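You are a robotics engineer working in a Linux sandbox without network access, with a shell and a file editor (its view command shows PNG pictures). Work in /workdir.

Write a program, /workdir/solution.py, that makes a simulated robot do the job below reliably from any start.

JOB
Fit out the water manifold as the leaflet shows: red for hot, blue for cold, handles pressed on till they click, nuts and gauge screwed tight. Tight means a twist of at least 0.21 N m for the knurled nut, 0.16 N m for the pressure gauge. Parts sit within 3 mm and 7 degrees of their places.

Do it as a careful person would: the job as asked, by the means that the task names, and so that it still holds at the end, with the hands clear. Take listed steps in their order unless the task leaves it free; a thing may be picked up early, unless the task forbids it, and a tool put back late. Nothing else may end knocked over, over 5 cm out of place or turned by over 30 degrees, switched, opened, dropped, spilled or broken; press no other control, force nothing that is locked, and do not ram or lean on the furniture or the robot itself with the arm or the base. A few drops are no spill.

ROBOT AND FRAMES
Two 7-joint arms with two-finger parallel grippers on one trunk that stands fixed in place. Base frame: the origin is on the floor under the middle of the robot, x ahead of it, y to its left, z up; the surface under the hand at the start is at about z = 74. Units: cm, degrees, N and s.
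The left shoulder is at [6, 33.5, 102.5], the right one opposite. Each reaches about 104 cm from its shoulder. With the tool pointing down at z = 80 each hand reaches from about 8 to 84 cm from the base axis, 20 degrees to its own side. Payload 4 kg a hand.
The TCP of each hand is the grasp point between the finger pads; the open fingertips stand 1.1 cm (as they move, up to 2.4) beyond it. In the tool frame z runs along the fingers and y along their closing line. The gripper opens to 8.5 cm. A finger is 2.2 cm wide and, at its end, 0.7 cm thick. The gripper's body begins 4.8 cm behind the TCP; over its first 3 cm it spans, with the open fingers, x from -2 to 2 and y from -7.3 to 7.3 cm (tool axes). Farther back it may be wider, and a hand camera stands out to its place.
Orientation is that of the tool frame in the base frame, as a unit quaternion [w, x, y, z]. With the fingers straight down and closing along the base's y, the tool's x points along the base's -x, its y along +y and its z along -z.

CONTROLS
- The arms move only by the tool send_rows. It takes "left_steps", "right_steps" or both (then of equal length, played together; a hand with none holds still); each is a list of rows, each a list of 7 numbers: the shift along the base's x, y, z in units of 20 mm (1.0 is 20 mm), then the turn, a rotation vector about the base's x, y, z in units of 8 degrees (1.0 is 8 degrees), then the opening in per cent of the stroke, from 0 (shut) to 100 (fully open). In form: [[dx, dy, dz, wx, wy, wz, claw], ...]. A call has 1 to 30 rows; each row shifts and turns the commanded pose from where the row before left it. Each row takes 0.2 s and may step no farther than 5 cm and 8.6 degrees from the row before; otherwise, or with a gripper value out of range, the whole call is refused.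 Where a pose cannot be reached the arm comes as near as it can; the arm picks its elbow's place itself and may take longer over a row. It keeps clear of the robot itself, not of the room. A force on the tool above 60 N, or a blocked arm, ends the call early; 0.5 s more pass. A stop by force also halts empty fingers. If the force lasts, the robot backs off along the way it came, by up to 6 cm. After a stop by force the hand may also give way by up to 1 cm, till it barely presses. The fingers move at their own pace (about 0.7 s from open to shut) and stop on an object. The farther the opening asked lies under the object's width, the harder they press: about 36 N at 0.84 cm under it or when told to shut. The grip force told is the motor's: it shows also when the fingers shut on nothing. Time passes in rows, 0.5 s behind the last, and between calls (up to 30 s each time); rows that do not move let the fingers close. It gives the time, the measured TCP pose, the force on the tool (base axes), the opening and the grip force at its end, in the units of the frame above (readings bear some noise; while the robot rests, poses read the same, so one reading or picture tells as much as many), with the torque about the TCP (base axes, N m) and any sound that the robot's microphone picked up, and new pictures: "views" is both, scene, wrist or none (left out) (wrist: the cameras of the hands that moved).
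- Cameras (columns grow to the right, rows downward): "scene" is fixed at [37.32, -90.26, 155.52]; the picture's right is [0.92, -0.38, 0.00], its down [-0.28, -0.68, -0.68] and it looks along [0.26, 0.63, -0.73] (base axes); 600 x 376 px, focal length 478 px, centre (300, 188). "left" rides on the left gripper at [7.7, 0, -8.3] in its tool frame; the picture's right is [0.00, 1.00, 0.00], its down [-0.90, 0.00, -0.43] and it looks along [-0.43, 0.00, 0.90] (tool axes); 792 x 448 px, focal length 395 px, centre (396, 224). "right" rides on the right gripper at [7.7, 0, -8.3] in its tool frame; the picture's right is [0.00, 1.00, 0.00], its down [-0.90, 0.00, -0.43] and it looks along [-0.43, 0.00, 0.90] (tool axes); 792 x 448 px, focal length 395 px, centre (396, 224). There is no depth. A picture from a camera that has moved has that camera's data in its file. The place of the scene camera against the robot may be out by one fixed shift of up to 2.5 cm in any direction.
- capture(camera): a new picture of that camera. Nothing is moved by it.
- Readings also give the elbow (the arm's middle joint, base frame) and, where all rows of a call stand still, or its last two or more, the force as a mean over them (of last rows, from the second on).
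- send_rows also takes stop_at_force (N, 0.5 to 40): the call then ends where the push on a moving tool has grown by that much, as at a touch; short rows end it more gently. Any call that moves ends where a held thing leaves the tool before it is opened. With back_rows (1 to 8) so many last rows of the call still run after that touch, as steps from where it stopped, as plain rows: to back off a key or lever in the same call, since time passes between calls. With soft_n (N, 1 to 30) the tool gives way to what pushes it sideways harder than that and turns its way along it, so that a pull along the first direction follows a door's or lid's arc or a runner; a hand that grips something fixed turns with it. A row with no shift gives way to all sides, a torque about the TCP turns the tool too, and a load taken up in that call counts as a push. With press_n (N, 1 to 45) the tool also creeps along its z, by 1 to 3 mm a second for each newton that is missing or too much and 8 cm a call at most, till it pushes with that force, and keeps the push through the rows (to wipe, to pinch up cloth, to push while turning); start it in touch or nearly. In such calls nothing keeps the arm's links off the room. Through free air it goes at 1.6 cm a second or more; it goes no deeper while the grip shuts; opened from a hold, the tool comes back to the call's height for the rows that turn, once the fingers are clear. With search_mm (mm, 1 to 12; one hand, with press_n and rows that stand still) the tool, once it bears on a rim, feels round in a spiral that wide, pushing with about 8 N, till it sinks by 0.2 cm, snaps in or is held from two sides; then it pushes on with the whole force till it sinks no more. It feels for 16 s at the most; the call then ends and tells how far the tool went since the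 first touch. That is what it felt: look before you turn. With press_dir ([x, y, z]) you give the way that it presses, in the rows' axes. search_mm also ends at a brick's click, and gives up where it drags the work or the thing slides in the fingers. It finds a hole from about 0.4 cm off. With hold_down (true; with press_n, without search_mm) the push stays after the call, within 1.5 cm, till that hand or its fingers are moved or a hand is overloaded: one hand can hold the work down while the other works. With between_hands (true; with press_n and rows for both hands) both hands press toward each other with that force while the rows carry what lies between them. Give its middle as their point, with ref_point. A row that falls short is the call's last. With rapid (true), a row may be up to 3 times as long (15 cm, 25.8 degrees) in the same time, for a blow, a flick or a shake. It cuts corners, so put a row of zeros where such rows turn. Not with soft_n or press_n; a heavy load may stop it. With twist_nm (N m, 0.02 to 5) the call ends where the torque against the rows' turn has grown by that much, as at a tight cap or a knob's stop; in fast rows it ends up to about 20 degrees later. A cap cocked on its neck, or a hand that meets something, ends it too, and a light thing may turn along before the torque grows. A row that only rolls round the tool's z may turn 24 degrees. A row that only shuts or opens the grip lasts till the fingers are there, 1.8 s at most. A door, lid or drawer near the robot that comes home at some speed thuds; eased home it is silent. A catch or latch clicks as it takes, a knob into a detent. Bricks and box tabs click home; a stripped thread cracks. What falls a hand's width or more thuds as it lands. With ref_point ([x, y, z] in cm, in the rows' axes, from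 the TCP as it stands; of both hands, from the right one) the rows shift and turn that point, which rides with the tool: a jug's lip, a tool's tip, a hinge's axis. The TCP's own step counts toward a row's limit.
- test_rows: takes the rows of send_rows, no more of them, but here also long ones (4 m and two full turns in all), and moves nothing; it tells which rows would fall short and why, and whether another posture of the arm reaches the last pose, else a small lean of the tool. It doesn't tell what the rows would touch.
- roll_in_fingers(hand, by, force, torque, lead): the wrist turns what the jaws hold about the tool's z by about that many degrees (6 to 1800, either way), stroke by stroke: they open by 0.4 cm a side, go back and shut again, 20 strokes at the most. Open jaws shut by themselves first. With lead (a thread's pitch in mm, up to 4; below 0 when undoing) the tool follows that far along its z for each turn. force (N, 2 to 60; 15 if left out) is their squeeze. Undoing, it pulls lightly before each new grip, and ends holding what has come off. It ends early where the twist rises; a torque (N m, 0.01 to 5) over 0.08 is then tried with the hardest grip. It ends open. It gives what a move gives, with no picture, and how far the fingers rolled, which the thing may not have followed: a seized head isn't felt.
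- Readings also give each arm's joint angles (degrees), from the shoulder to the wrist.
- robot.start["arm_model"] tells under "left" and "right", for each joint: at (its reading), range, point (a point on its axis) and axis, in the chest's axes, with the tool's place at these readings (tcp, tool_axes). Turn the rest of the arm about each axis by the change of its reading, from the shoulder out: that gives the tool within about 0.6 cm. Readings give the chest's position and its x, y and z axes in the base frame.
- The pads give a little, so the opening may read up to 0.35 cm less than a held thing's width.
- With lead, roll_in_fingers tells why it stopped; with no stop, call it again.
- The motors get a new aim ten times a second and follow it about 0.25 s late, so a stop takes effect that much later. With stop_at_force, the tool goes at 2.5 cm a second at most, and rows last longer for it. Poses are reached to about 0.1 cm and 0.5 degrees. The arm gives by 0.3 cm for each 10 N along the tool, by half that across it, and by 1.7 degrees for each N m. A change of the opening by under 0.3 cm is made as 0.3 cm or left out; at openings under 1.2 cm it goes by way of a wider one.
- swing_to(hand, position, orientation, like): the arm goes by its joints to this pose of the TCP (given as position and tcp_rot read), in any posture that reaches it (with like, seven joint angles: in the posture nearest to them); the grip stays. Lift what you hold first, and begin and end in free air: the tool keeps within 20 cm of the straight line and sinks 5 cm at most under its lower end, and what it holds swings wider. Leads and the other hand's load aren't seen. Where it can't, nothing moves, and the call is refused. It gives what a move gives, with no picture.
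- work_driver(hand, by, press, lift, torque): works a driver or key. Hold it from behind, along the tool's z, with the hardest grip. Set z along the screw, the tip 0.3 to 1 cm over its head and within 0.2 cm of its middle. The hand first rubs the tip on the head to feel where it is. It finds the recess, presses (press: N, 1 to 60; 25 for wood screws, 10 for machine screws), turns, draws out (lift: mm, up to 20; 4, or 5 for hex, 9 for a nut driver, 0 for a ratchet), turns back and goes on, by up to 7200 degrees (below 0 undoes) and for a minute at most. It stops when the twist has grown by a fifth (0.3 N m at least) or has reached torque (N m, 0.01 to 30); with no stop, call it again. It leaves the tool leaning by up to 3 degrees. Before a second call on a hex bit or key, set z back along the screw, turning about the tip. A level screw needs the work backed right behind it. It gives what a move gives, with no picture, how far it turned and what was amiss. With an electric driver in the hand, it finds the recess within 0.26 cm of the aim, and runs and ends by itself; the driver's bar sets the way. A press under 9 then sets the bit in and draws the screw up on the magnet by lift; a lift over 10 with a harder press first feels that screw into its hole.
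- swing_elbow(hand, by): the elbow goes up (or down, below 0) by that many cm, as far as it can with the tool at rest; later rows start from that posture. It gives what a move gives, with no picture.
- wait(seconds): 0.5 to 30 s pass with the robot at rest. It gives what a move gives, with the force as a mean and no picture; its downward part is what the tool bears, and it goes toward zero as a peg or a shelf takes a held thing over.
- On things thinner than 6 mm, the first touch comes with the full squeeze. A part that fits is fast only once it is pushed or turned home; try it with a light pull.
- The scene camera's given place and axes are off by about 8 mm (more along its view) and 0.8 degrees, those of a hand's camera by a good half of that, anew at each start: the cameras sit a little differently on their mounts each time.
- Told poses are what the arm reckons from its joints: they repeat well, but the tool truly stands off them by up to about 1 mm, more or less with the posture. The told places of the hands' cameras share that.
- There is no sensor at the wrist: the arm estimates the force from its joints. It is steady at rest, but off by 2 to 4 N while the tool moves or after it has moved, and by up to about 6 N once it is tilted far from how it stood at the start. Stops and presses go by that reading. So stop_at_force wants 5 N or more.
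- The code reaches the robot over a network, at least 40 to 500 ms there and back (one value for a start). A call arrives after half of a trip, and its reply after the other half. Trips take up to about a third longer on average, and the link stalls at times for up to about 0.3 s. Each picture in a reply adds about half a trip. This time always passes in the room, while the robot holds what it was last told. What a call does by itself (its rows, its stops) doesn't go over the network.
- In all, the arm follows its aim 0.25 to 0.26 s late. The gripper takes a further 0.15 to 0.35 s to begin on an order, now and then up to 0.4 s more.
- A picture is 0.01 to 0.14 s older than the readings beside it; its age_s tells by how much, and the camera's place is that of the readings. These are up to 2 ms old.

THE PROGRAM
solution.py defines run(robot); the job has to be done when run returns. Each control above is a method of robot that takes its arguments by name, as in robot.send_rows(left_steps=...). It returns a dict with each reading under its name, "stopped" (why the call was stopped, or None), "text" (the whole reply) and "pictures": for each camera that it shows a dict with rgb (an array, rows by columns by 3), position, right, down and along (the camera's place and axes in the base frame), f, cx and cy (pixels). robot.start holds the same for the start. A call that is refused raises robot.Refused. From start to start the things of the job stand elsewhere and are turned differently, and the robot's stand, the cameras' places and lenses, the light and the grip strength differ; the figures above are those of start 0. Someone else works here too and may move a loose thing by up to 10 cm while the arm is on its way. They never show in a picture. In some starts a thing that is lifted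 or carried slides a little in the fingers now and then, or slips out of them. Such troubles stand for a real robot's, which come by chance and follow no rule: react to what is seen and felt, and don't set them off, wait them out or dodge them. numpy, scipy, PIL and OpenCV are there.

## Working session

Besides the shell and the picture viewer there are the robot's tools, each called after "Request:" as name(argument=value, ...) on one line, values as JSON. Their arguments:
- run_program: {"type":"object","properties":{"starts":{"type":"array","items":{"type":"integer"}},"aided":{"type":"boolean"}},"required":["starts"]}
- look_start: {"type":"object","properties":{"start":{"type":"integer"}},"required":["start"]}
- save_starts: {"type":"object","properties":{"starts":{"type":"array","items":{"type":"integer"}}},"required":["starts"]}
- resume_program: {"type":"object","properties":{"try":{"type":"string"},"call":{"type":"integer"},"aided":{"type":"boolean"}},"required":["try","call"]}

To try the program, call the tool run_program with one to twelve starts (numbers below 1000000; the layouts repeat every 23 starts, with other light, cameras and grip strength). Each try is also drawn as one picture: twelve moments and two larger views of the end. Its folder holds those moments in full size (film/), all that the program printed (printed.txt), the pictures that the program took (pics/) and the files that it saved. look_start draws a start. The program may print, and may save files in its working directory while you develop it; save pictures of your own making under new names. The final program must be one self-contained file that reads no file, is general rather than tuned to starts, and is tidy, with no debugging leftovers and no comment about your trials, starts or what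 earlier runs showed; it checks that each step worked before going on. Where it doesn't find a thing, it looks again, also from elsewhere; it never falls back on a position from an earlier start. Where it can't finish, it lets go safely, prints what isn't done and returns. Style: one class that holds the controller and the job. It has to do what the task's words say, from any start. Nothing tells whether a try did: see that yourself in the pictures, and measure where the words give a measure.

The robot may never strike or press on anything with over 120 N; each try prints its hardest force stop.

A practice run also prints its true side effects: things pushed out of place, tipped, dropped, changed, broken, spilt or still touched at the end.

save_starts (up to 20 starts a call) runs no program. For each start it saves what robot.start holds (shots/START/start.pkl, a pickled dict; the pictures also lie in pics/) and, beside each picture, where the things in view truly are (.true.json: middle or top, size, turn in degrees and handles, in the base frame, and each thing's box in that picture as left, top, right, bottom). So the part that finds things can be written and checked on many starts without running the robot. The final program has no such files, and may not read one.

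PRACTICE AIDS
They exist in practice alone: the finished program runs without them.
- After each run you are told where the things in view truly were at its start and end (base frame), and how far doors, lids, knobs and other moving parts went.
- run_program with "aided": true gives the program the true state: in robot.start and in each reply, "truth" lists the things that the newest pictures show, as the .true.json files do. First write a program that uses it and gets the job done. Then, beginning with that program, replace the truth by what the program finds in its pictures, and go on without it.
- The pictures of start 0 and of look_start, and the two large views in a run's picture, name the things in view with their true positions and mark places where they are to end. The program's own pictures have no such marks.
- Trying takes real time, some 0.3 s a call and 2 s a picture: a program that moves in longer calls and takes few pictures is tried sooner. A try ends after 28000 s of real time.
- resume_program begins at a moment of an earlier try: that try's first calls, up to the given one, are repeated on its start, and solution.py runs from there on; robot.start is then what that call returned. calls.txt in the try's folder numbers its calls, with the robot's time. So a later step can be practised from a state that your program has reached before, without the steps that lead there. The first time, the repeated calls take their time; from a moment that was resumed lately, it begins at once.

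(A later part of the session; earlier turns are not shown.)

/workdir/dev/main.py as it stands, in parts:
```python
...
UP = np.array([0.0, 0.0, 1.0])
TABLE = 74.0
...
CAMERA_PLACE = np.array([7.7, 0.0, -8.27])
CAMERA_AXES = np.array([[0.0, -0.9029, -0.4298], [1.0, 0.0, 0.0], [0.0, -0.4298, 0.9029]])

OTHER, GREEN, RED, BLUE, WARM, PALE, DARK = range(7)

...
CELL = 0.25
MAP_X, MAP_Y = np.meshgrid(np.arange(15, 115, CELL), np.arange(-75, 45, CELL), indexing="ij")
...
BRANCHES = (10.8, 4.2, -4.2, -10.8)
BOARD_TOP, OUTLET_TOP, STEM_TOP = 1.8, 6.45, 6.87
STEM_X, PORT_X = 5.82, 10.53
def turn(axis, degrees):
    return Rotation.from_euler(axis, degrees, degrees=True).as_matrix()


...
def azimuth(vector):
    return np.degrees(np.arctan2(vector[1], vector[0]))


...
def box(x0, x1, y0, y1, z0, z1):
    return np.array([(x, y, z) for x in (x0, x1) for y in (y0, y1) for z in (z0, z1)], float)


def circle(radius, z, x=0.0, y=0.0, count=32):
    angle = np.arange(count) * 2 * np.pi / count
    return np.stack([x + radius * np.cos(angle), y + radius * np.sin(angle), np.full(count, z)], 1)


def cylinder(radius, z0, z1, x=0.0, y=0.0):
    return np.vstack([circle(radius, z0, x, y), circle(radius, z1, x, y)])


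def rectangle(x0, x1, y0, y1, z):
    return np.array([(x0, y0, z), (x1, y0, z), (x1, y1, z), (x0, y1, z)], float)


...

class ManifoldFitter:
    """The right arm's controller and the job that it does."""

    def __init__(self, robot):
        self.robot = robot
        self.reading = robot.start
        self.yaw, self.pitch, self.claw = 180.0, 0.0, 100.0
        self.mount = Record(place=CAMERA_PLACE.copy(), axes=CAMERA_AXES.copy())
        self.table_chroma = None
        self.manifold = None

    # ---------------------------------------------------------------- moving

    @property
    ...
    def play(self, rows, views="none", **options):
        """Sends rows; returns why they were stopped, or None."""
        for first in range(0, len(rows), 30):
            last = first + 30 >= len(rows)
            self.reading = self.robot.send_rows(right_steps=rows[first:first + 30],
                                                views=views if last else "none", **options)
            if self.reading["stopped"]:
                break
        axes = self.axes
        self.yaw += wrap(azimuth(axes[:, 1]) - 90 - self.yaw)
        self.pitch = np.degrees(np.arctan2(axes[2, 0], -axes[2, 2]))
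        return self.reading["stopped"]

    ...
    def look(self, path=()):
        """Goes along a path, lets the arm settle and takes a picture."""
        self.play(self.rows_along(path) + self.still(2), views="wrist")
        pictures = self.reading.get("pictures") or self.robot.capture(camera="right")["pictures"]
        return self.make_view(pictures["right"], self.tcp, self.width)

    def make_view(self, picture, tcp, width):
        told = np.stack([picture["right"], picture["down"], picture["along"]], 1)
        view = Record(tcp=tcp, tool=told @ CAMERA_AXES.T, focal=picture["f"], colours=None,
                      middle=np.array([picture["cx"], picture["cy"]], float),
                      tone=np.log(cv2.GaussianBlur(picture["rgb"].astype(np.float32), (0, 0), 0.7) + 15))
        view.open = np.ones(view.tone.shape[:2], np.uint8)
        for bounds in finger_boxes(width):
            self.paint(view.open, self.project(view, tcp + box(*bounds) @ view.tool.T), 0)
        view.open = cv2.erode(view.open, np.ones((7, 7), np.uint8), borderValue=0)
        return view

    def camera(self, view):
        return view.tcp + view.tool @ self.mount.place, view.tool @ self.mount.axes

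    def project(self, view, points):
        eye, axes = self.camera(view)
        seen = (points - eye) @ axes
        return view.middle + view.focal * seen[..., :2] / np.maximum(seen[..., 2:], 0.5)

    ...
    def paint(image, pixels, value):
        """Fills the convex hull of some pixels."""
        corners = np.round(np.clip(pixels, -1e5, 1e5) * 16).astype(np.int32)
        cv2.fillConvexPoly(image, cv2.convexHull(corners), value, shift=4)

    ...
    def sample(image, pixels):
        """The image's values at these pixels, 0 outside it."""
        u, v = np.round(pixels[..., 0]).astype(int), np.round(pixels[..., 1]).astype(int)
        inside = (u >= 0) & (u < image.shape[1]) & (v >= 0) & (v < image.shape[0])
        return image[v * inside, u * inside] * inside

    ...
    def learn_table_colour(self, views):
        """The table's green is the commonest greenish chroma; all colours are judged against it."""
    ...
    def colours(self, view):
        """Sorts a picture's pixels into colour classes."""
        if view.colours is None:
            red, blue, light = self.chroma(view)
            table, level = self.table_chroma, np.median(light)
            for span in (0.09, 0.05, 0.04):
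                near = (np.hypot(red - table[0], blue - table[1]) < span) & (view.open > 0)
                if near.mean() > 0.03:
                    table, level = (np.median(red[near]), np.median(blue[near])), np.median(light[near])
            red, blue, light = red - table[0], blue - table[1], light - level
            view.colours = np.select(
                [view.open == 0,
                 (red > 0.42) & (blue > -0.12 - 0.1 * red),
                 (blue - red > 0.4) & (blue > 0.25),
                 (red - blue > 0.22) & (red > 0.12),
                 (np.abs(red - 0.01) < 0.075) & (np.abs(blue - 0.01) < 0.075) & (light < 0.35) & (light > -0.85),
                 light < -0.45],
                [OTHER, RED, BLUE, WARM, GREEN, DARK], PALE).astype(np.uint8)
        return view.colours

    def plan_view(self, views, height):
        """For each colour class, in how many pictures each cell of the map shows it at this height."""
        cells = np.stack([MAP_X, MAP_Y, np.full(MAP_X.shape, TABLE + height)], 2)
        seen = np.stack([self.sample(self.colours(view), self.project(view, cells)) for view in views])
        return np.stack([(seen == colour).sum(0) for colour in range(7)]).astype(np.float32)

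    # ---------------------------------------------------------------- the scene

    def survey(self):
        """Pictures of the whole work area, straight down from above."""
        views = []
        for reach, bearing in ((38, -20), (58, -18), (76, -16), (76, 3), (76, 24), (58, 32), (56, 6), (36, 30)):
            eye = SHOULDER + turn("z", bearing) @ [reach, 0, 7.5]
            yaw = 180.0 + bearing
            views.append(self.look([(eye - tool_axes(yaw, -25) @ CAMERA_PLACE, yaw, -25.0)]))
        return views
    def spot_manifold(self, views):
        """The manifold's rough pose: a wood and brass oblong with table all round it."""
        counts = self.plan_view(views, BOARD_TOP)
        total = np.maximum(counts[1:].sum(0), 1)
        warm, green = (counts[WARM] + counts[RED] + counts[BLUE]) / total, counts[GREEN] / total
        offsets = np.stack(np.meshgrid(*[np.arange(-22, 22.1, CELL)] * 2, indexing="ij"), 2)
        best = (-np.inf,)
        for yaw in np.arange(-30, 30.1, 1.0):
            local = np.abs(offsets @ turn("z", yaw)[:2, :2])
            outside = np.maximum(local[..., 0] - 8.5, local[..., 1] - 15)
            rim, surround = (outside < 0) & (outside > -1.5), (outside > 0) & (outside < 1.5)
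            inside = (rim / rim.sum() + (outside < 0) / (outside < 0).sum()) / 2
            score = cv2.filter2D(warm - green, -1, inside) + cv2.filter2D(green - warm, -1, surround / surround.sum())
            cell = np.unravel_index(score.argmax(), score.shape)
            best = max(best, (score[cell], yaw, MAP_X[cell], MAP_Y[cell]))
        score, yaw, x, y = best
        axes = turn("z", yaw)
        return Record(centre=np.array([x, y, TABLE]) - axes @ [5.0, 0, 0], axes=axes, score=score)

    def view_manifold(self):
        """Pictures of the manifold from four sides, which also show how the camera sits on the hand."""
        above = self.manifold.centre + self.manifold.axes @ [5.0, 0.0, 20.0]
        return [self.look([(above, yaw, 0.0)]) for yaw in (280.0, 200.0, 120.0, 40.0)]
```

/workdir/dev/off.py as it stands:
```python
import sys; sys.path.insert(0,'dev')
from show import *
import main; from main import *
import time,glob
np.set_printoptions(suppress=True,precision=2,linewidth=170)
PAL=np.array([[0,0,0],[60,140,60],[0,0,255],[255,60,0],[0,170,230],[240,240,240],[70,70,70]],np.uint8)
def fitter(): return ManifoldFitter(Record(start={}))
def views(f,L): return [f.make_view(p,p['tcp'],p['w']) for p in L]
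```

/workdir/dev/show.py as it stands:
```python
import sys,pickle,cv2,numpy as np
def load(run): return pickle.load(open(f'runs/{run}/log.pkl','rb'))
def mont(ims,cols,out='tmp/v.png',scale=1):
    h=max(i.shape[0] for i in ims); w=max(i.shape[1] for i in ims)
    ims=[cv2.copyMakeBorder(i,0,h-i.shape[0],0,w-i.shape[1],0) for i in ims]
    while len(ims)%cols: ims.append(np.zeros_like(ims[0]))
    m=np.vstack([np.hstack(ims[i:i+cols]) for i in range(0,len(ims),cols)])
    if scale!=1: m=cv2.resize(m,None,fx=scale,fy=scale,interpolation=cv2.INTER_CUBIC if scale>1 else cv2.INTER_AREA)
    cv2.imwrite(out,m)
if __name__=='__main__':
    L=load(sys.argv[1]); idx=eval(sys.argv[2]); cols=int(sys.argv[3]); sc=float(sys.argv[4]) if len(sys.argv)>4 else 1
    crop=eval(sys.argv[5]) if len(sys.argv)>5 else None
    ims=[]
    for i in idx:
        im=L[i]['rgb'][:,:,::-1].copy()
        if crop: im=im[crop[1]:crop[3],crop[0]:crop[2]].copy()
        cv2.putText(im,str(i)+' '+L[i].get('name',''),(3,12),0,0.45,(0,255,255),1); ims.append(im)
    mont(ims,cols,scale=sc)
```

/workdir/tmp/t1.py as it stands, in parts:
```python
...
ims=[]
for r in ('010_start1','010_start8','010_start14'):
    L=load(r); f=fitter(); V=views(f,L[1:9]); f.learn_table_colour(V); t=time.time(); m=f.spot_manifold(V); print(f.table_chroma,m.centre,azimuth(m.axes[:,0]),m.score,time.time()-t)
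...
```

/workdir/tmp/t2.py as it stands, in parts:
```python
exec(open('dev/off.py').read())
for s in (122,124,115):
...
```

```bash
cd /workdir; python3 - <<'E'
s=open('dev/main.py').read()
s=s.replace("np.arctan2(axes[2, 0], -axes[2, 2])","np.arctan2(-axes[2, 0], -axes[2, 2])")
s=s.replace('''class ManifoldFitter:
''','''def manifold_boxes():
    """The manifold as boxes in its own frame."""
    boxes = [(-3.5, 13.5, -15, 15, 0, BOARD_TOP), (9.1, 11.9, -15.9, 15.9, 2.4, 5.1), (9.4, 11.6, -1.1, 1.1, 4, OUTLET_TOP)]
    for y in BRANCHES:
        boxes += [(0, 10, y - 0.9, y + 0.9, 2, 4.6), (4.5, 7.1, y - 1.2, y + 1.2, 2, 5.0),
                  (5.1, 6.5, y - 0.7, y + 0.7, 5, STEM_TOP), (-1.25, 1.25, y - 1.25, y + 1.25, 2, OUTLET_TOP)]
    return boxes + [(8.3, 12.7, y - 0.6, y + 0.6, 1.8, 5.7) for y in (7.5, -7.5)]


def manifold_rims():
    """The manifold's sharp level edges: first those that are easy to tell apart, then the rest."""
    bold = [rectangle(-3.5, 13.5, -15, 15, BOARD_TOP), rectangle(-3.2, -2.03, 6.14, 8.91, BOARD_TOP),
            rectangle(-3.2, -2.03, -8.91, -6.14, BOARD_TOP)]
    fine = [circle(radius, OUTLET_TOP, PORT_X) for radius in (1.05, 0.7)]
    for y in BRANCHES:
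        fine += [circle(1.21, OUTLET_TOP, 0, y), circle(0.83, OUTLET_TOP, 0, y),
                 rectangle(STEM_X - 0.42, STEM_X + 0.42, y - 0.25, y + 0.25, STEM_TOP)]
    return [(rim, 1) for rim in bold], [(rim, 1) for rim in fine]


def rings(z, *radii):
    return [(circle(radius, z), np.sign(z)) for radius in radii]


# What a camera sees of each thing, about its middle with z up as fitted: convex solids, and rims
# with the side that they face. "shade" is how far its edges may be told by brightness, not colour.
# "rests" are the ways in which it can lie, as its lean from upright.
SHAPES = {
    "board": Record(solids=[], rims=manifold_rims()[0], shade=0.3),
    "manifold": Record(solids=[], rims=sum(manifold_rims(), []), shade=0.3),
    "handle": Record(solids=[box(-2.2, 2.2, -0.5, 0.5, 0.05, 1.25), box(-0.95, 0.95, -0.8, 0.8, -1.25, 0.05)],
                     rims=[], shade=0.05, rests=(103, 0, 180), colours=[(RED, BLUE)] * 2),
    "gauge": Record(solids=[cylinder(2.5, 0.3, 2.3), cylinder(0.8, -0.9, 0.3), cylinder(0.62, -2.3, -0.9)],
                    rims=rings(2.3, 2.25), shade=0.3, rests=(0, 55, 90, 180),
                    colours=[(PALE, DARK), (WARM,), (WARM,)]),
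    "pipe": Record(solids=[cylinder(0.8, -3.5, 3.5)], rims=[], shade=0.05, rests=(0, 90), colours=[(RED, BLUE)]),
    "ferrule": Record(solids=[cylinder(1.09, -0.5, 0.5)], rims=rings(0.5, 0.85) + rings(-0.5, 0.85), shade=0.2,
                      rests=(0, 90), colours=[(WARM, DARK)]),
    "nut": Record(solids=[cylinder(1.58, -1.2, 1.2)], rims=rings(1.2, 1.5, 0.88) + rings(-1.2, 1.5, 1.25), shade=0.4,
                  rests=(0, 90, 180), colours=[(PALE, DARK)]),
}


def placed(thing, points):
    """Points of a thing's own frame in the base frame."""
    return thing.centre + points @ thing.axes.T


class ManifoldFitter:
''')
s=s.replace('''    # ---------------------------------------------------------------- the scene
''','''    # ---------------------------------------------------------------- fitting shapes to pictures

    def outline(self, view, thing):
        """Points along a thing's edges that the picture should show, with their pixels and normals."""
        shape, eye = SHAPES[thing.kind], self.camera(view)[0]
        loops, hulls = [], []
        for solid in shape.solids:
            points = placed(thing, solid)
            pixels = self.project(view, points).astype(np.float32)
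            order = cv2.convexHull(pixels, returnPoints=False).ravel()
            loops.append(points[order])
            hulls.append(pixels[order])
        for rim, side in shape.rims:
            points = placed(thing, rim)
            sight = eye - points.mean(0)
            if side * sight @ thing.axes[:, 2] > 0.25 * np.linalg.norm(sight):
                loops.append(points)
        found = []
        for index, loop in enumerate(loops):
            loop = np.vstack([loop, loop[:1]])
            steps = np.diff(self.project(view, loop), axis=0)
            lengths = np.linalg.norm(steps, axis=1) + 1e-9
            ends = np.cumsum(lengths)
            count = int(np.clip(ends[-1] / 3, 10, 60 if len(loop) > 5 else 160))
            along = (np.arange(count) + 0.5) / count * ends[-1]
            edge = np.searchsorted(ends, along)
            points = loop[edge + 1] + ((ends[edge] - along) / lengths[edge])[:, None] * (loop[edge] - loop[edge + 1])
            pixels = self.project(view, points)
            shown = self.sample(view.open, pixels) > 0
            for other, hull in enumerate(hulls):
                if other != index and index < len(hulls):
                    shown &= [cv2.pointPolygonTest(hull, tuple(pixel), True) < -1 for pixel in pixels]
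            normals = steps[edge][:, ::-1] * [1, -1] / lengths[edge, None]
            found.append(np.hstack([points, pixels, normals])[shown])
        found = np.vstack(found)
        return found[:, :3], found[:, 3:5], found[:, 5:]

    @staticmethod
    def nearest_edges(view, pixels, normals, reach, shade):
        """How far along each normal the clearest edge within reach lies, and how clear it is."""
        step = max(0.25, reach / 24)
        span = int(np.ceil(0.5 / step))
        count = int(reach / step) + 2 + span
        line = np.arange(-count, count + 1) * step
        spots = (pixels[:, None] + line[None, :, None] * normals[:, None]).astype(np.float32)
        tones = cv2.remap(view.tone, spots[..., 0], spots[..., 1], cv2.INTER_CUBIC, borderMode=cv2.BORDER_REPLICATE)
        slope = (tones[:, 2 * span:] - tones[:, :-2 * span]) / (2 * span * step)
        grey = slope.mean(2, keepdims=True)
        contrast = np.sqrt(((slope - grey) ** 2).sum(2) + (shade * grey[..., 0]) ** 2)
        line = line[span:-span]
        peaks = (contrast[:, 1:-1] >= contrast[:, :-2]) & (contrast[:, 1:-1] > contrast[:, 2:])
        best = (peaks * contrast[:, 1:-1] * np.exp(-0.5 * (line[1:-1] / reach) ** 2)).argmax(1)
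        each = np.arange(len(best))
        before, at, after = (contrast[each, best + k] for k in range(3))
        offsets = line[best + 1] + step * np.clip(0.5 * (before - after) / (before - 2 * at + after - 1e-9), -1, 1)
        return offsets, at * peaks[each, best]

    def fit(self, thing, views, spread, reaches, frame=None, calibrate=False):
        """Moves a thing till its edges lie on those in the pictures.

        spread: how far it may be off, in cm along and degrees about the frame's axes (else the base's).
        reaches: how far from its edges to look, in cm, round by round. With calibrate, the camera's
        seat on the hand is corrected too.
        """
        frame = np.eye(3) if frame is None else frame
        spread = np.r_[spread[:3], np.radians(spread[3:]), [0.4] * 3, [0.008] * 3][:12 if calibrate else 6]
        moved = np.zeros(len(spread))
        for reach in reaches:
            matrix, vector = np.diag(spread ** -2), -moved / spread ** 2
            for view in views:
                points, pixels, normals = self.outline(view, thing)
                if len(points) < 6:
                    continue
                eye, axes = self.camera(view)
                seen = (points - eye) @ axes
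                pixel_reach = max(1.5, reach * view.focal / np.median(seen[:, 2]))
                offsets, contrast = self.nearest_edges(view, pixels, normals, pixel_reach, SHAPES[thing.kind].shade)
                pull = np.c_[normals, -(normals * seen[:, :2]).sum(1) / seen[:, 2]] * view.focal / seen[:, 2:]
                outward = pull @ axes.T
                slopes = np.hstack([outward @ frame, np.cross(points - thing.centre, outward) @ frame,
                                    -outward @ view.tool, -np.cross(seen, pull)])[:, :len(spread)]
                weights = np.clip(contrast / 0.03, 0, 1) / (1 + (offsets / (0.4 * pixel_reach)) ** 2)
                matrix += slopes.T @ (slopes * weights[:, None])
                vector += slopes.T @ (offsets * weights)
            step = np.linalg.solve(matrix, vector)
            moved += step
            thing.centre = thing.centre + frame @ step[:3]
            thing.axes = Rotation.from_rotvec(frame @ step[3:6]).as_matrix() @ thing.axes
            if calibrate:
                self.mount.place = self.mount.place + step[6:9]
                self.mount.axes = self.mount.axes @ Rotation.from_rotvec(step[9:]).as_matrix()
        return thing

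    def edge_support(self, thing, view):
        """The share of a thing's edges that the picture bears out."""
        points, pixels, normals = self.outline(view, thing)
        if len(points) < 6:
            return 0.0
        slack = max(1.2, 0.07 * view.focal / np.linalg.norm(thing.centre - self.camera(view)[0]))
        offsets, contrast = self.nearest_edges(view, pixels, normals, 2.5 * slack, SHAPES[thing.kind].shade)
        return np.mean((np.abs(offsets) < slack) * np.clip(contrast / 0.025, 0, 1))

    # ---------------------------------------------------------------- the scene
''')
s=s.replace('''return Record(centre=np.array([x, y, TABLE]) - axes @ [5.0, 0, 0], axes=axes, score=score)''','''return Record(kind="board", centre=np.array([x, y, TABLE]) - axes @ [5.0, 0, 0], axes=axes, score=score)''')
s=s.replace('''[5.0, 0.0, 20.0]
        return [self.look([(above, yaw, 0.0)]) for yaw in (280.0, 200.0, 120.0, 40.0)]
''','''[2.0, 0.0, 19.0]
        return [self.look([(above, yaw, 0.0)]) for yaw in (280.0, 200.0, 120.0, 50.0)]

    def measure_manifold(self, views):
        """Finds the manifold's exact pose and the camera's seat together."""
        level = (1, 1, 1e-3, 1e-3, 1e-3, 2)
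        self.fit(self.manifold, views, level, (1.0, 0.8, 0.6, 0.4, 0.3, 0.2), calibrate=True)
        self.manifold.kind = "manifold"
        self.fit(self.manifold, views, level, (0.2, 0.15, 0.12, 0.1, 0.1, 0.1, 0.1), calibrate=True)
        return np.median([self.edge_support(self.manifold, view) for view in views])
''')
open('dev/main.py','w').write(s)
E
cat >> dev/off.py <<'E'
def draw(f,v,p,things,boxes=False,crop=None,scale=1):
    im=cv2.resize(p['rgb'][:,:,::-1].copy(),None,fx=scale,fy=scale,interpolation=cv2.INTER_CUBIC)
    for t in things:
        for q in f.outline(v,t)[1]: 
            x,y=((q+0.5)*scale-0.5).round().astype(int)
            if 0<=x<im.shape[1] and 0<=y<im.shape[0]: cv2.circle(im,(int(x),int(y)),0 if scale<3 else 1,(255,255,0),-1)
    if boxes:
        for b in boxes:
            h=cv2.convexHull(((f.project(v,b)+.5)*scale-.5).astype(np.int32)); cv2.polylines(im,[h],True,(255,0,255),1)
    if crop is not None:
        c=f.project(v,crop[0]); r=crop[1]*v.focal/np.linalg.norm(crop[0]-f.camera(v)[0])
        im=cv2.getRectSubPix(im,(int(2*r*scale),)*2,tuple(((c+.5)*scale-.5).tolist())); im=cv2.resize(im,(crop[2],)*2,interpolation=cv2.INTER_AREA if im.shape[0]>crop[2] else cv2.INTER_LINEAR)
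    return im
def setup(r,sl=slice(0,8),cl=slice(8,12)):
    L=load(r); f=fitter(); V=views(f,L); f.learn_table_colour(V[sl]); f.manifold=f.spot_manifold(V[sl]); c0=f.manifold.centre.copy()
    sup=f.measure_manifold(V[sl]+V[cl])
    print(r,c0[:2],f.manifold.centre[:2],round(azimuth(f.manifold.axes[:,0]),2),round(sup,2),f.mount.place-CAMERA_PLACE,Rotation.from_matrix(CAMERA_AXES.T@f.mount.axes).as_rotvec(degrees=True))
    return f,L,views(f,L)
E
cat > tmp/t3.py <<'E'
exec(open('dev/off.py').read())
ims=[]
for r in ('010_start1','010_start8','010_start14'):
    t=time.time(); f,L,V=setup(r,slice(1,9),slice(9,13)); print(time.time()-t,[round(f.edge_support(f.manifold,v),2) for v in V])
B=[placed(f.manifold,box(*b)) for b in manifold_boxes()]
mont([draw(f,V[i],L[i],[f.manifold],B if i!=10 else None) for i in (9,10,11,6)],2)
E
python3 tmp/t3.py
```

```text
010_start1 [ 57.25 -23.  ] [ 57.55 -23.46] 0.06 0.81 [ 0.13  0.22 -0.13] [0.05 0.36 0.26]
1.7448689937591553 [np.float32(0.77), np.float32(0.87), np.float32(0.85), np.float32(1.0), np.float32(0.72), np.float32(0.5), np.float32(0.73), np.float32(0.87), np.float32(0.88), np.float32(0.8), np.float32(0.82), np.float32(0.8), np.float32(0.74)]
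010_start8 [ 68.   -28.25] [ 67.45 -28.48] -0.11 0.62 [-0.62  0.21  0.26] [ 0.01 -0.13  0.07]
1.642388105392456 [np.float32(0.35), np.float32(0.43), np.float32(0.52), np.float32(0.59), np.float32(0.62), np.float32(0.59), np.float32(0.76), np.float32(0.66), np.float32(0.81), np.float32(0.59), np.float32(0.77), np.float32(0.61), np.float32(0.67)]
010_start14 [ 57.25 -23.25] [ 57.61 -23.53] 0.05 0.79 [ 0.37 -0.07 -0.66] [0.05 0.12 0.11]
1.5274899005889893 [np.float32(0.8), np.float32(0.85), np.float32(0.84), np.float32(1.0), np.float32(0.67), np.float32(0.3), np.float32(0.7), np.float32(0.84), np.float32(0.84), np.float32(0.79), np.float32(0.8), np.float32(0.77), np.float32(0.76)]
```

View /workdir/tmp/v.png

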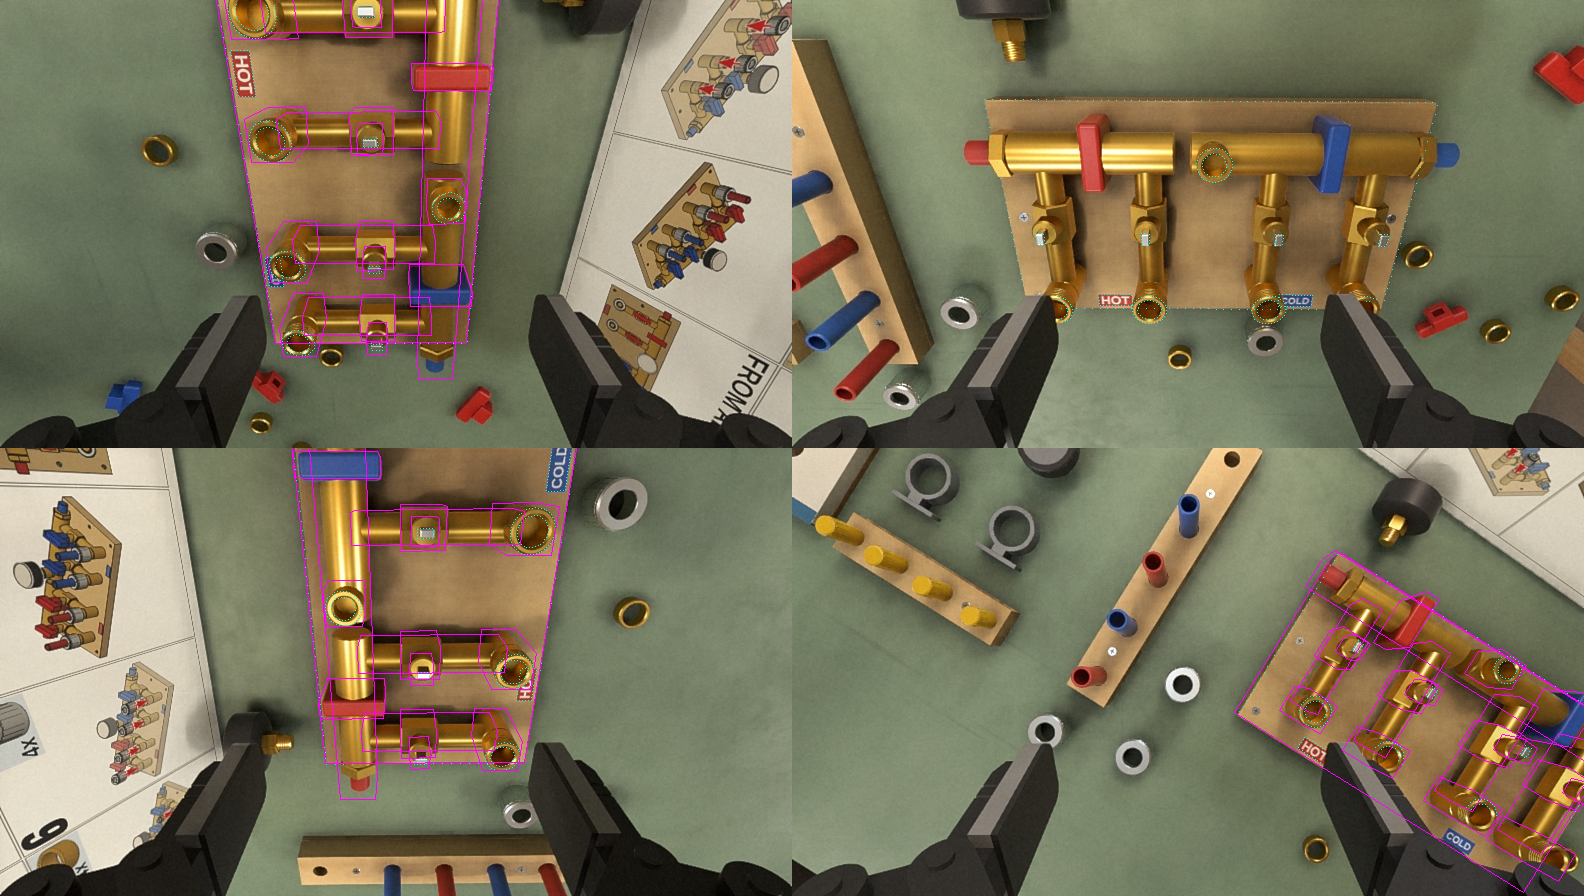

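```bash
cd /workdir; python3 - <<'E'
s=open('dev/main.py').read()
s=s.replace("OTHER, GREEN, RED, BLUE, WARM, PALE, DARK = range(7)","HIDDEN, GREEN, RED, BLUE, WARM, GREY, WHITE, DARK = range(8)")
s=s.replace('''                 light < -0.45],
                [OTHER, RED, BLUE, WARM, GREEN, DARK], PALE).astype(np.uint8)''','''                 light < -0.45,
                 light > 0.22],
                [HIDDEN, RED, BLUE, WARM, GREEN, DARK, WHITE], GREY).astype(np.uint8)''')
s=s.replace("(blue - red > 0.4) & (blue > 0.25),","(blue - red > 0.25) & (blue > 0.24),")
s=s.replace("for colour in range(7)]","for colour in range(8)]")
s=s.replace("colours=None,\n","colours=None, masks={},\n")
a=s.index("# What a camera sees of each thing"); b=s.index("def placed(")
s=s[:a]+'''# Each thing about its middle, z up as fitted: its convex solids, and its rims with the side that
# they face. "shade" is how far its edges are told by brightness as well as by colour, "rests" are the
# leans from upright at which it can lie on a level top, "area" is what it covers in a picture (cm2).
SHAPES = {
    "board": Record(solids=[], rims=manifold_rims()[0], shade=0.3),
    "manifold": Record(solids=[], rims=sum(manifold_rims(), []), shade=0.3),
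    "handle": Record(solids=[box(-2.2, 2.2, -0.5, 0.5, 0.05, 1.25), box(-0.95, 0.95, -0.8, 0.8, -1.25, 0.05)],
                     rims=[], shade=0.05, rests=(103, 0, 180), area=(2.5, 14)),
    "gauge": Record(solids=[cylinder(2.5, 0.3, 2.3), cylinder(0.8, -0.9, 0.3), cylinder(0.62, -2.3, -0.9)],
                    rims=rings(2.3, 2.25), shade=0.3, rests=(0, 52, 90, 180), area=(7, 36)),
    "pipe": Record(solids=[cylinder(0.8, -3.5, 3.5)], rims=[], shade=0.05, rests=(0, 90), area=(1.5, 18)),
    "ferrule": Record(solids=[cylinder(1.09, -0.5, 0.5)], rims=rings(0.5, 0.85) + rings(-0.5, 0.85),
                      shade=0.2, rests=(0, 90), area=(1.2, 7.5)),
    "nut": Record(solids=[cylinder(1.58, -1.2, 1.2)], rims=rings(1.2, 1.5, 0.88) + rings(-1.2, 1.5, 1.25),
                  shade=0.4, rests=(0, 90, 180), area=(3, 17)),
}
COLOURS = {"red": (RED,), "blue": (BLUE,), "brass": (WARM,), "plain": (GREY, WHITE, DARK)}
KINDS = {"red": ("handle", "pipe"), "blue": ("handle", "pipe"), "brass": ("ferrule",), "plain": ("nut", "gauge")}
RACK_FLOOR, RACK_TOP = 0.6, 2.8


'''+s[b:]
s=s.replace('''class ManifoldFitter:
''','''def corners(part):
    return placed(part, np.vstack(SHAPES[part.kind].solids))


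def lean(part):
    return np.degrees(np.arccos(np.clip(part.axes[2, 2], -1, 1)))


def posed(part, **changes):
    return Record(**{**vars(part), **changes})


def resting(part, height):
    """The part moved up or down till it rests at this height."""
    return posed(part, centre=part.centre + UP * (height - corners(part)[:, 2].min()))


def disc(radius):
    return cv2.getStructuringElement(cv2.MORPH_ELLIPSE, (2 * round(radius / CELL) + 1,) * 2)


def cell_of(points):
    """The map's cells under some points, as an index."""
    row = np.clip(np.round((points[..., 0] - MAP_X[0, 0]) / CELL), 0, MAP_X.shape[0] - 1)
    column = np.clip(np.round((points[..., 1] - MAP_Y[0, 0]) / CELL), 0, MAP_X.shape[1] - 1)
    return row.astype(int), column.astype(int)


def footprint(points):
    """The map's cells under a convex solid."""
    mask = np.zeros(MAP_X.shape, np.uint8)
    ManifoldFitter.paint(mask, ((points[:, :2] - [MAP_X[0, 0], MAP_Y[0, 0]]) / CELL)[:, ::-1], 1)
    return mask > 0


class ManifoldFitter:
''')
s=s.replace('''        self.manifold = None
''','''        self.manifold = None
        self.table = self.fixed_heights = None
        self.loose, self.fitted = [], []
''')
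s=s.replace('''    # ---------------------------------------------------------------- the scene
''','''    # ---------------------------------------------------------------- finding parts

    def ray(self, view, pixels, height):
        """Where the lines of sight through these pixels come to a height."""
        eye, axes = self.camera(view)
        rays = np.c_[(pixels - view.middle) / view.focal, np.ones(len(pixels))] @ axes.T
        return eye + rays * (height - eye[2]) / np.minimum(rays[:, 2:], -0.05)

    def mask(self, view, colour):
        """The pixels of a colour, small holes filled, less the manifold's own and the fitted parts'."""
        if colour not in view.masks:
            mask = np.isin(self.colours(view), COLOURS[colour]).astype(np.uint8)
            known = np.zeros_like(mask)
            own = {"brass": manifold_boxes(), "plain": []}.get(colour, painted_boxes())
            for solid in [placed(self.manifold, box(*bounds)) for bounds in own] + [corners(p) for p in self.fitted]:
                self.paint(known, self.project(view, solid), 1)
            mask &= 1 - cv2.dilate(known, np.ones((5, 5), np.uint8))
            mask = cv2.morphologyEx(mask, cv2.MORPH_OPEN, np.ones((1, 1) if colour == "brass" else (3, 3), np.uint8))
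            mask = cv2.morphologyEx(mask, cv2.MORPH_CLOSE, np.ones((3, 3), np.uint8))
            contours = cv2.findContours(mask, cv2.RETR_LIST, cv2.CHAIN_APPROX_NONE)[0]
            small = [contour for contour in contours if cv2.contourArea(contour) < 0.02 * mask.size]
            for contour in small:
                cv2.drawContours(mask, [contour], 0, 1, -1)
            view.masks[colour] = mask
        return view.masks[colour]

    def blobs(self, view, colour):
        """Patches of a colour on the table that may be parts."""
        eye = self.camera(view)[0]
        count, labels, stats, middles = cv2.connectedComponentsWithStats(self.mask(view, colour))
        for label in np.flatnonzero(stats[1:, cv2.CC_STAT_AREA] > 60) + 1:
            spot = self.ray(view, middles[label][None], TABLE + 1.5)[0]
            distance, depth = np.linalg.norm(spot - eye), (spot - eye) @ self.camera(view)[1][:, 2]
            area = stats[label, cv2.CC_STAT_AREA] * (depth / view.focal) ** 2 * depth / distance
            kinds = [kind for kind in KINDS[colour] if SHAPES[kind].area[0] < area < SHAPES[kind].area[1]]
            if kinds and self.table[cell_of(spot)] and distance < 55:
                pixels = np.argwhere(labels == label)[:, ::-1]
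                cut = (cv2.dilate((labels == label).astype(np.uint8), np.ones((5, 5))) > view.open).any()
                yield Record(view=view, colour=colour, kinds=kinds, pixels=pixels[::len(pixels) // 60 + 1],
                             rank=distance ** 2 / (eye[2] - TABLE) + 30 * cut)

    def views_of(self, point, views, most=4):
        """The best pictures of a point: near, steep and with nothing fixed in the way."""
        ranked = []
        for index, view in enumerate(views):
            eye = self.camera(view)[0]
            distance = np.linalg.norm(eye - point)
            around = self.project(view, point + box(-0.8, 0.8, -0.8, 0.8, 0, 0))
            sight = point + np.arange(2.5, 30, 0.5)[:, None] * (eye - point) / distance
            if self.sample(view.open, around).all() and (sight[:, 2] > self.fixed_heights[cell_of(sight)]).all():
                ranked.append((distance ** 2 / (eye[2] - point[2]), index))
        return [views[index] for _, index in sorted(ranked)[:most]]

    def overlap(self, part, view):
        """How well a part's silhouette and the patch of its colour cover each other."""
        eye = self.camera(view)[0]
        scale = view.focal / np.linalg.norm(part.centre - eye)
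        solids = [self.project(view, placed(part, solid)) for solid in SHAPES[part.kind].solids]
        low = np.maximum(np.vstack(solids).min(0) - 0.6 * scale, 0).astype(int)
        high = np.maximum(np.vstack(solids).max(0) + 0.6 * scale, 0).astype(int)
        window = np.s_[low[1]:high[1], low[0]:high[0]]
        seen = self.mask(view, part.colour)[window]
        if seen.size == 0:
            return 0.0
        if part.kind == "gauge":
            seen = seen | self.mask(view, "brass")[window]
        drawn = np.zeros_like(seen)
        for pixels in solids:
            self.paint(drawn, pixels - low, 1)
        near = cv2.dilate(drawn, np.ones((int(1.2 * scale) | 1,) * 2, np.uint8))
        return (drawn & seen).sum() / max((drawn & view.open[window] | seen & near).sum(), 1)

    def gauge_marks(self, part, views):
        """How far a would-be gauge shows its white face and its brass stem where it should."""
        shares = []
        for view in views:
            sight = self.camera(view)[0] - part.centre
            facing = sight @ part.axes[:, 2] / np.linalg.norm(sight)
            points, colour = (circle(1.6, 2.3), WHITE) if facing > 0.3 else (circle(0.3, -1.6), WARM)
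            shares.append(np.mean(self.sample(self.colours(view), self.project(view, placed(part, points))) == colour))
        return min(1.0, 2 * np.mean(shares))

    def judge(self, part, views):
        """Scores a part's pose from 0 to 1 by the pictures that agree with it best."""
        marks = [0.5 * self.edge_support(part, view) + 0.5 * self.overlap(part, view) for view in views]
        part.score = float(np.mean(sorted(marks)[-3:])) if marks else 0.0
        if part.kind == "gauge" and views:
            part.score *= self.gauge_marks(part, views)
        return part

    def explain(self, blob, views):
        """The part, and the pose of it, that best accounts for a blob in all the pictures."""
        heights = TABLE + np.arange(0.5, 9, 0.25)
        middle = blob.pixels.mean(0)[None]
        others = [view for view in self.views_of(self.ray(blob.view, middle, TABLE + 3)[0], views, 6)
                  if view is not blob.view]
        agreement = [sum(self.sample(self.mask(view, blob.colour),
                                     self.project(view, self.ray(blob.view, blob.pixels, height))).mean()
                         for view in others) - 0.01 * height for height in heights]
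        centre = self.ray(blob.view, middle, heights[np.argmax(np.convolve(agreement - np.min(agreement),
                                                                           [1, 2, 3, 2, 1], "same"))])[0]
        views = [blob.view] + [view for view in self.views_of(centre, views) if view is not blob.view][:3]

        def likeliest(kind, tilt, floor=None):
            poses = []
            for yaw in range(0, 360 if tilt % 180 else 180 if kind == "handle" else 1, 15):
                part = Record(kind=kind, colour=blob.colour, centre=centre, axes=turn("z", yaw) @ turn("x", tilt))
                if floor is not None:
                    part = resting(part, floor)
                    bulk = np.vstack([solid for solid in SHAPES[kind].solids[:1]]).mean(0) * 0.7
                    part.centre = part.centre + (self.ray(blob.view, middle, placed(part, bulk)[2])[0]
                                                 - placed(part, bulk))
                poses.append((np.mean([self.overlap(part, view) for view in views[:3]]), yaw, part))
            return max(poses)[::2]

        found = []
        floor = TABLE + (BOARD_TOP if self.board[cell_of(centre)] else 0)
        for kind in blob.kinds:
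            for order, tilt in enumerate(SHAPES[kind].rests):
                cover, part = likeliest(kind, tilt, floor + (RACK_FLOOR if kind == "pipe" and tilt == 0 else 0))
                if cover > 0.25:
                    self.fit(part, views, (0.5, 0.5, 1e-3, 1e-3, 1e-3, 10), (0.6, 0.4, 0.3, 0.2, 0.12, 0.1))
                    self.judge(part, views).score -= 0.03 * (order > 0)
                    part.level = True
                    found.append(part)
        if len(views) > 1 and max([part.score for part in found], default=0) < 0.72:
            for kind in blob.kinds:
                tries = sorted([likeliest(kind, tilt) for tilt in (20, 45, 70, 90, 110, 135, 160)], key=lambda t: -t[0])
                for cover, part in tries[:3]:
                    if cover > 0.3:
                        self.fit(part, views, (1, 1, 1, 20, 20, 20), (0.7, 0.5, 0.4, 0.3, 0.2, 0.15, 0.1, 0.1))
                        self.judge(part, views).score -= 0.1
                        part.level = False
                        if corners(part)[:, 2].min() > TABLE - 0.4:
                            found.append(part)
        return max(found, key=lambda part: part.score, default=None)

    def detect(self, views, colours=tuple(COLOURS), known=()):
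        """The loose parts of these colours that the pictures show, other than the known ones."""
        found, failed = [], []
        blobs = [blob for view in views for colour in colours for blob in self.blobs(view, colour)]
        for blob in sorted(blobs, key=lambda blob: (blob.colour == "brass", blob.rank)):
            middle = blob.pixels.mean(0)
            spot = self.ray(blob.view, middle[None], TABLE + 1.5)[0]
            hulls = [cv2.convexHull(self.project(blob.view, corners(part)).astype(np.float32))
                     for part in [*found, *known] if part.colour == blob.colour or part.kind in ("gauge", "nut")]
            if any(cv2.pointPolygonTest(hull, tuple(middle), True) > -2 for hull in hulls):
                continue
            if sum(np.linalg.norm(spot - other) < 2.5 for other in failed) >= 3:
                continue
            part = self.explain(blob, views)
            if part is None or part.score < 0.5:
                failed.append(spot)
            elif all(np.linalg.norm(part.centre - other.centre) > 1.2 for other in [*found, *known]):
                found.append(part)
        return found

    # ---------------------------------------------------------------- the scene
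''')
s=s.replace('''def manifold_rims():''','''def painted_boxes():
    """The manifold's own red and blue bits: collars, supply pipes and labels."""
    return [(x0, x1, side * y0, side * y1, z0, z1) for side in (1, -1) for x0, x1, y0, y1, z0, z1 in
            ((8.2, 12.8, 6.8, 8.2, 1.8, 5.8), (9.6, 11.4, 14, 16.2, 2.8, 4.8), (-3.2, -2, 6.1, 8.9, 1.8, 1.8))]


def manifold_rims():''')
s+='''
    def map_scene(self, views):
        """Maps the table top and the heights of the manifold and of the leaflets on it."""
        counts = self.plan_view(views, 0.0)
        green = cv2.morphologyEx((counts[GREEN] > 0).astype(np.uint8), cv2.MORPH_OPEN, disc(0.5))
        sure = cv2.morphologyEx((counts[GREEN] > 0.4 * counts[1:].sum(0)).astype(np.uint8), cv2.MORPH_OPEN, disc(1.0))
        count, labels, stats, _ = cv2.connectedComponentsWithStats(sure)
        top = labels == 1 + stats[1:, cv2.CC_STAT_AREA].argmax()
        table = footprint(np.c_[MAP_X[top], MAP_Y[top]])
        self.board = footprint(placed(self.manifold, box(*manifold_boxes()[0])))
        self.covered = table & (green == 0) & (cv2.dilate(self.board.astype(np.uint8), disc(1.5)) == 0)
        broad = cv2.morphologyEx(self.covered.astype(np.uint8), cv2.MORPH_OPEN, np.ones((33, 33), np.uint8)) > 0
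        ramp = np.zeros(MAP_X.shape, np.float32)
        for row in range(1, len(ramp)):
            ramp[row] = np.where(broad[row] | (ramp[row - 1] > 8) & (green[row] == 0), ramp[row - 1] + 2.05 * CELL, 0)
        self.fixed_heights = TABLE + np.minimum(ramp, 27.5)
        for bounds in manifold_boxes():
            self.raise_map(self.fixed_heights, placed(self.manifold, box(*bounds)))
        self.table = table & (ramp < 3)

    @staticmethod
    def raise_map(heights, solid):
        cells = footprint(solid)
        heights[cells] = np.maximum(heights[cells], solid[:, 2].max())

    def map_clutter(self):
        """Adds the pipe rack to the map, and whatever else stands on the table and is not a part."""
        clutter = self.covered.copy()
        for part in self.loose:
            clutter &= cv2.dilate(footprint(corners(part)).astype(np.uint8), disc(1.5)) == 0
        pipes = np.array([part.centre[:2] for part in self.loose if part.kind == "pipe" and lean(part) < 10])
        if len(pipes) > 1:
            along, across = np.linalg.svd(pipes - pipes.mean(0))[2]
            offsets = np.stack([MAP_X, MAP_Y], 2) - pipes.mean(0)
            rack = self.covered & (np.abs(offsets @ along) < 18) & (np.abs(offsets @ across) < 2.2)
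            clutter &= cv2.dilate(rack.astype(np.uint8), disc(1.0)) == 0
            self.fixed_heights[rack] = np.maximum(self.fixed_heights[rack], TABLE + RACK_TOP)
        clutter = cv2.morphologyEx(clutter.astype(np.uint8), cv2.MORPH_OPEN, disc(0.5)) > 0
        self.fixed_heights[clutter] = np.maximum(self.fixed_heights[clutter], TABLE + 6.5)
'''
open('dev/main.py','w').write(s)
o=open('dev/off.py').read().replace("[0,170,230],[240,240,240]","[0,170,230],[170,170,170],[255,255,255]")
o+='''
def truth(L):
    T=[]
    for p in L:
        for t in p.get('truth') or []:
            if not any(t['name']==u['name'] and np.linalg.norm(np.subtract(t['centre'],u['centre']))<0.5 for u in T): T.append(t)
    return T
def compare(parts,T,verbose=False):
    out=[];used=set()
    for p in parts:
        c=[(np.linalg.norm(p.centre-t['centre']),i) for i,t in enumerate(T) if p.kind in t['name'] and (p.colour not in('red','blue') or p.colour in t['name'])]
        d,i=min(c,default=(99,0))
        if d<1.5: used.add(i)
        if verbose or d>0.2 or p.score<0.62: print('   ',p.kind,p.colour,p.centre,round(lean(p)),'score',round(p.score,2),p.level,'err',(p.centre-T[i]['centre']) if d<1.5 else 'NONE')
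        if d<1.5: out.append((p.kind,*(p.centre-T[i]['centre']),p.score))
    for i,t in enumerate(T):
        if i not in used and any(k in t['name'] for k in('handle','nut','gauge','ferrule',' pipe')): print('    MISSED',t)
    return out
def hmap(H,f=None):
    im=cv2.applyColorMap((np.clip((H-74)/10,0,1)**0.6*255).astype(np.uint8),cv2.COLORMAP_JET)
    if f is not None: im[~f.table&(H<74.1)]=0
    return im[::-1,::-1].copy()
'''
open('dev/off.py','w').write(o)
E
cat > tmp/t4.py <<'E'
exec(open('dev/off.py').read())
ims=[]
for r in ('010_start1','010_start8','010_start14'):
    f,L,V=setup(r,slice(1,9),slice(9,13)); V=V[1:];L=L[1:]; t=time.time(); f.map_scene(V); f.loose=f.detect(V); f.map_clutter(); print(len(f.loose),time.time()-t)
    compare(f.loose,truth(L),r=='010_start14')
    H=f.fixed_heights.copy()
    for p in f.loose:
        for s in SHAPES[p.kind].solids: f.raise_map(H,placed(p,s))
    ims.append(hmap(H,f))
mont(ims,3)
E
python3 tmp/t4.py
```

```text
010_start1 [ 57.25 -23.  ] [ 57.55 -23.46] 0.06 0.81 [ 0.13  0.22 -0.13] [0.05 0.36 0.26]
22 5.55972957611084
    pipe blue [55.53  3.83 78.1 ] 0 score 0.53 True err [ 0.03  0.13 -0.  ]
    gauge plain [77.51  4.96 76.3 ] 0 score 0.75 True err NONE
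    pipe red [50.8   3.37 78.37] 39 score 0.62 False err [ 0.3  -0.33  0.27]
    nut plain [57.03 17.33 75.2 ] 0 score 0.55 True err NONE
    pipe blue [65.13  3.87 78.1 ] 0 score 0.52 True err [-0.37  0.17 -0.  ]
    nut plain [64.31 17.6  75.2 ] 0 score 0.54 True err NONE
    nut plain [57.22 25.85 75.2 ] 0 score 0.65 True err NONE
    gauge plain [52.47 31.72 76.3 ] 0 score 0.6 True err NONE
    nut plain [72.7  17.53 75.2 ] 0 score 0.57 True err NONE
010_start8 [ 68.   -28.25] [ 67.45 -28.48] -0.11 0.62 [-0.62  0.21  0.26] [ 0.01 -0.13  0.07]
19 7.912625789642334
    nut plain [ 58.28 -10.78  75.2 ] 0 score 0.61 True err [-0.02  0.22 -0.  ]
    nut plain [53.01  2.02 75.2 ] 0 score 0.64 True err [0.01 0.22 0.  ]
    nut plain [66.57 -8.15 75.58] 90 score 0.53 True err [-0.03  0.25  0.38]
    nut plain [67.03 21.15 75.2 ] 0 score 0.55 True err NONE
    gauge plain [90.72 -0.37 76.5 ] 90 score 0.71 True err NONE
    nut plain [83.04 21.9  75.58] 90 score 0.53 True err NONE
    nut plain [66.96 11.69 75.2 ] 0 score 0.51 True err NONE
    ferrule brass [ 81.84 -46.33  74.5 ] 0 score 0.61 True err [ 0.04 -0.03  0.  ]
    MISSED {'name': 'blue pipe', 'centre': [65.5, -1.3, 78.1], 'size': [1.6, 1.6, 7.0], 'yaw': -90.0, 'tilt': 0, 'foot_top_z': [74.6, 81.6]}
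010_start14 [ 57.25 -23.25] [ 57.61 -23.53] 0.05 0.79 [ 0.37 -0.07 -0.66] [0.05 0.12 0.11]
23 5.323807239532471
    nut plain [ 50.55 -28.83  75.44] 25 score 0.54 False err [-0.25  0.07  0.24]
    nut plain [53.85 -3.03 75.2 ] 0 score 0.74 True err [ 0.05 -0.03 -0.  ]
    handle blue [ 37.59 -46.27  74.79] 103 score 0.9 True err [ 0.09 -0.07 -0.01]
    pipe blue [55.52  3.88 78.1 ] 0 score 0.56 True err [ 0.02  0.18 -0.  ]
    pipe red [50.52  3.71 78.1 ] 0 score 0.82 True err [ 0.02  0.01 -0.  ]
    nut plain [46.14 -2.64 75.2 ] 0 score 0.77 True err [ 0.04 -0.04  0.  ]
    handle red [ 73.1  -47.74  74.79] 103 score 0.77 True err [ 0.2  -0.14 -0.01]
    gauge plain [ 75.8  -11.33  76.5 ] 90 score 0.73 True err NONE
    pipe red [60.58  3.76 78.1 ] 0 score 0.69 True err [ 0.08  0.06 -0.  ]
    handle red [ 52.34 -44.6   74.79] 103 score 0.77 True err [ 0.14 -0.   -0.01]
    handle blue [ 88.17 -48.79  74.79] 103 score 0.78 True err [ 0.17 -0.09 -0.01]
    pipe blue [65.7   3.93 78.1 ] 0 score 0.55 True err [0.2  0.23 0.  ]
    nut plain [57.1  17.24 75.2 ] 0 score 0.57 True err NONE
    nut plain [44.09  5.49 75.58] 90 score 0.53 True err [0.19 0.49 0.38]
    nut plain [57.17 25.9  75.2 ] 0 score 0.61 True err NONE
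    nut plain [64.34 17.41 75.58] 90 score 0.54 True err NONE
    gauge plain [81.95 27.4  75.9 ] 52 score 0.54 True err NONE
    gauge plain [52.6 34.  75.9] 52 score 0.59 True err NONE
    ferrule brass [ 54.38 -54.93  74.5 ] 0 score 0.84 True err [ 0.08 -0.13  0.  ]
    ferrule brass [ 50.69 -50.3   74.5 ] 0 score 0.79 True err [ 0.09 -0.1   0.  ]
    ferrule brass [ 58.73 -41.02  74.5 ] 0 score 0.77 True err [ 0.13 -0.02  0.  ]
    ferrule brass [ 47.46 -21.36  74.5 ] 0 score 0.87 True err [ 0.06 -0.06  0.  ]
    ferrule brass [49.12  2.87 74.5 ] 0 score 0.55 True err NONE
```

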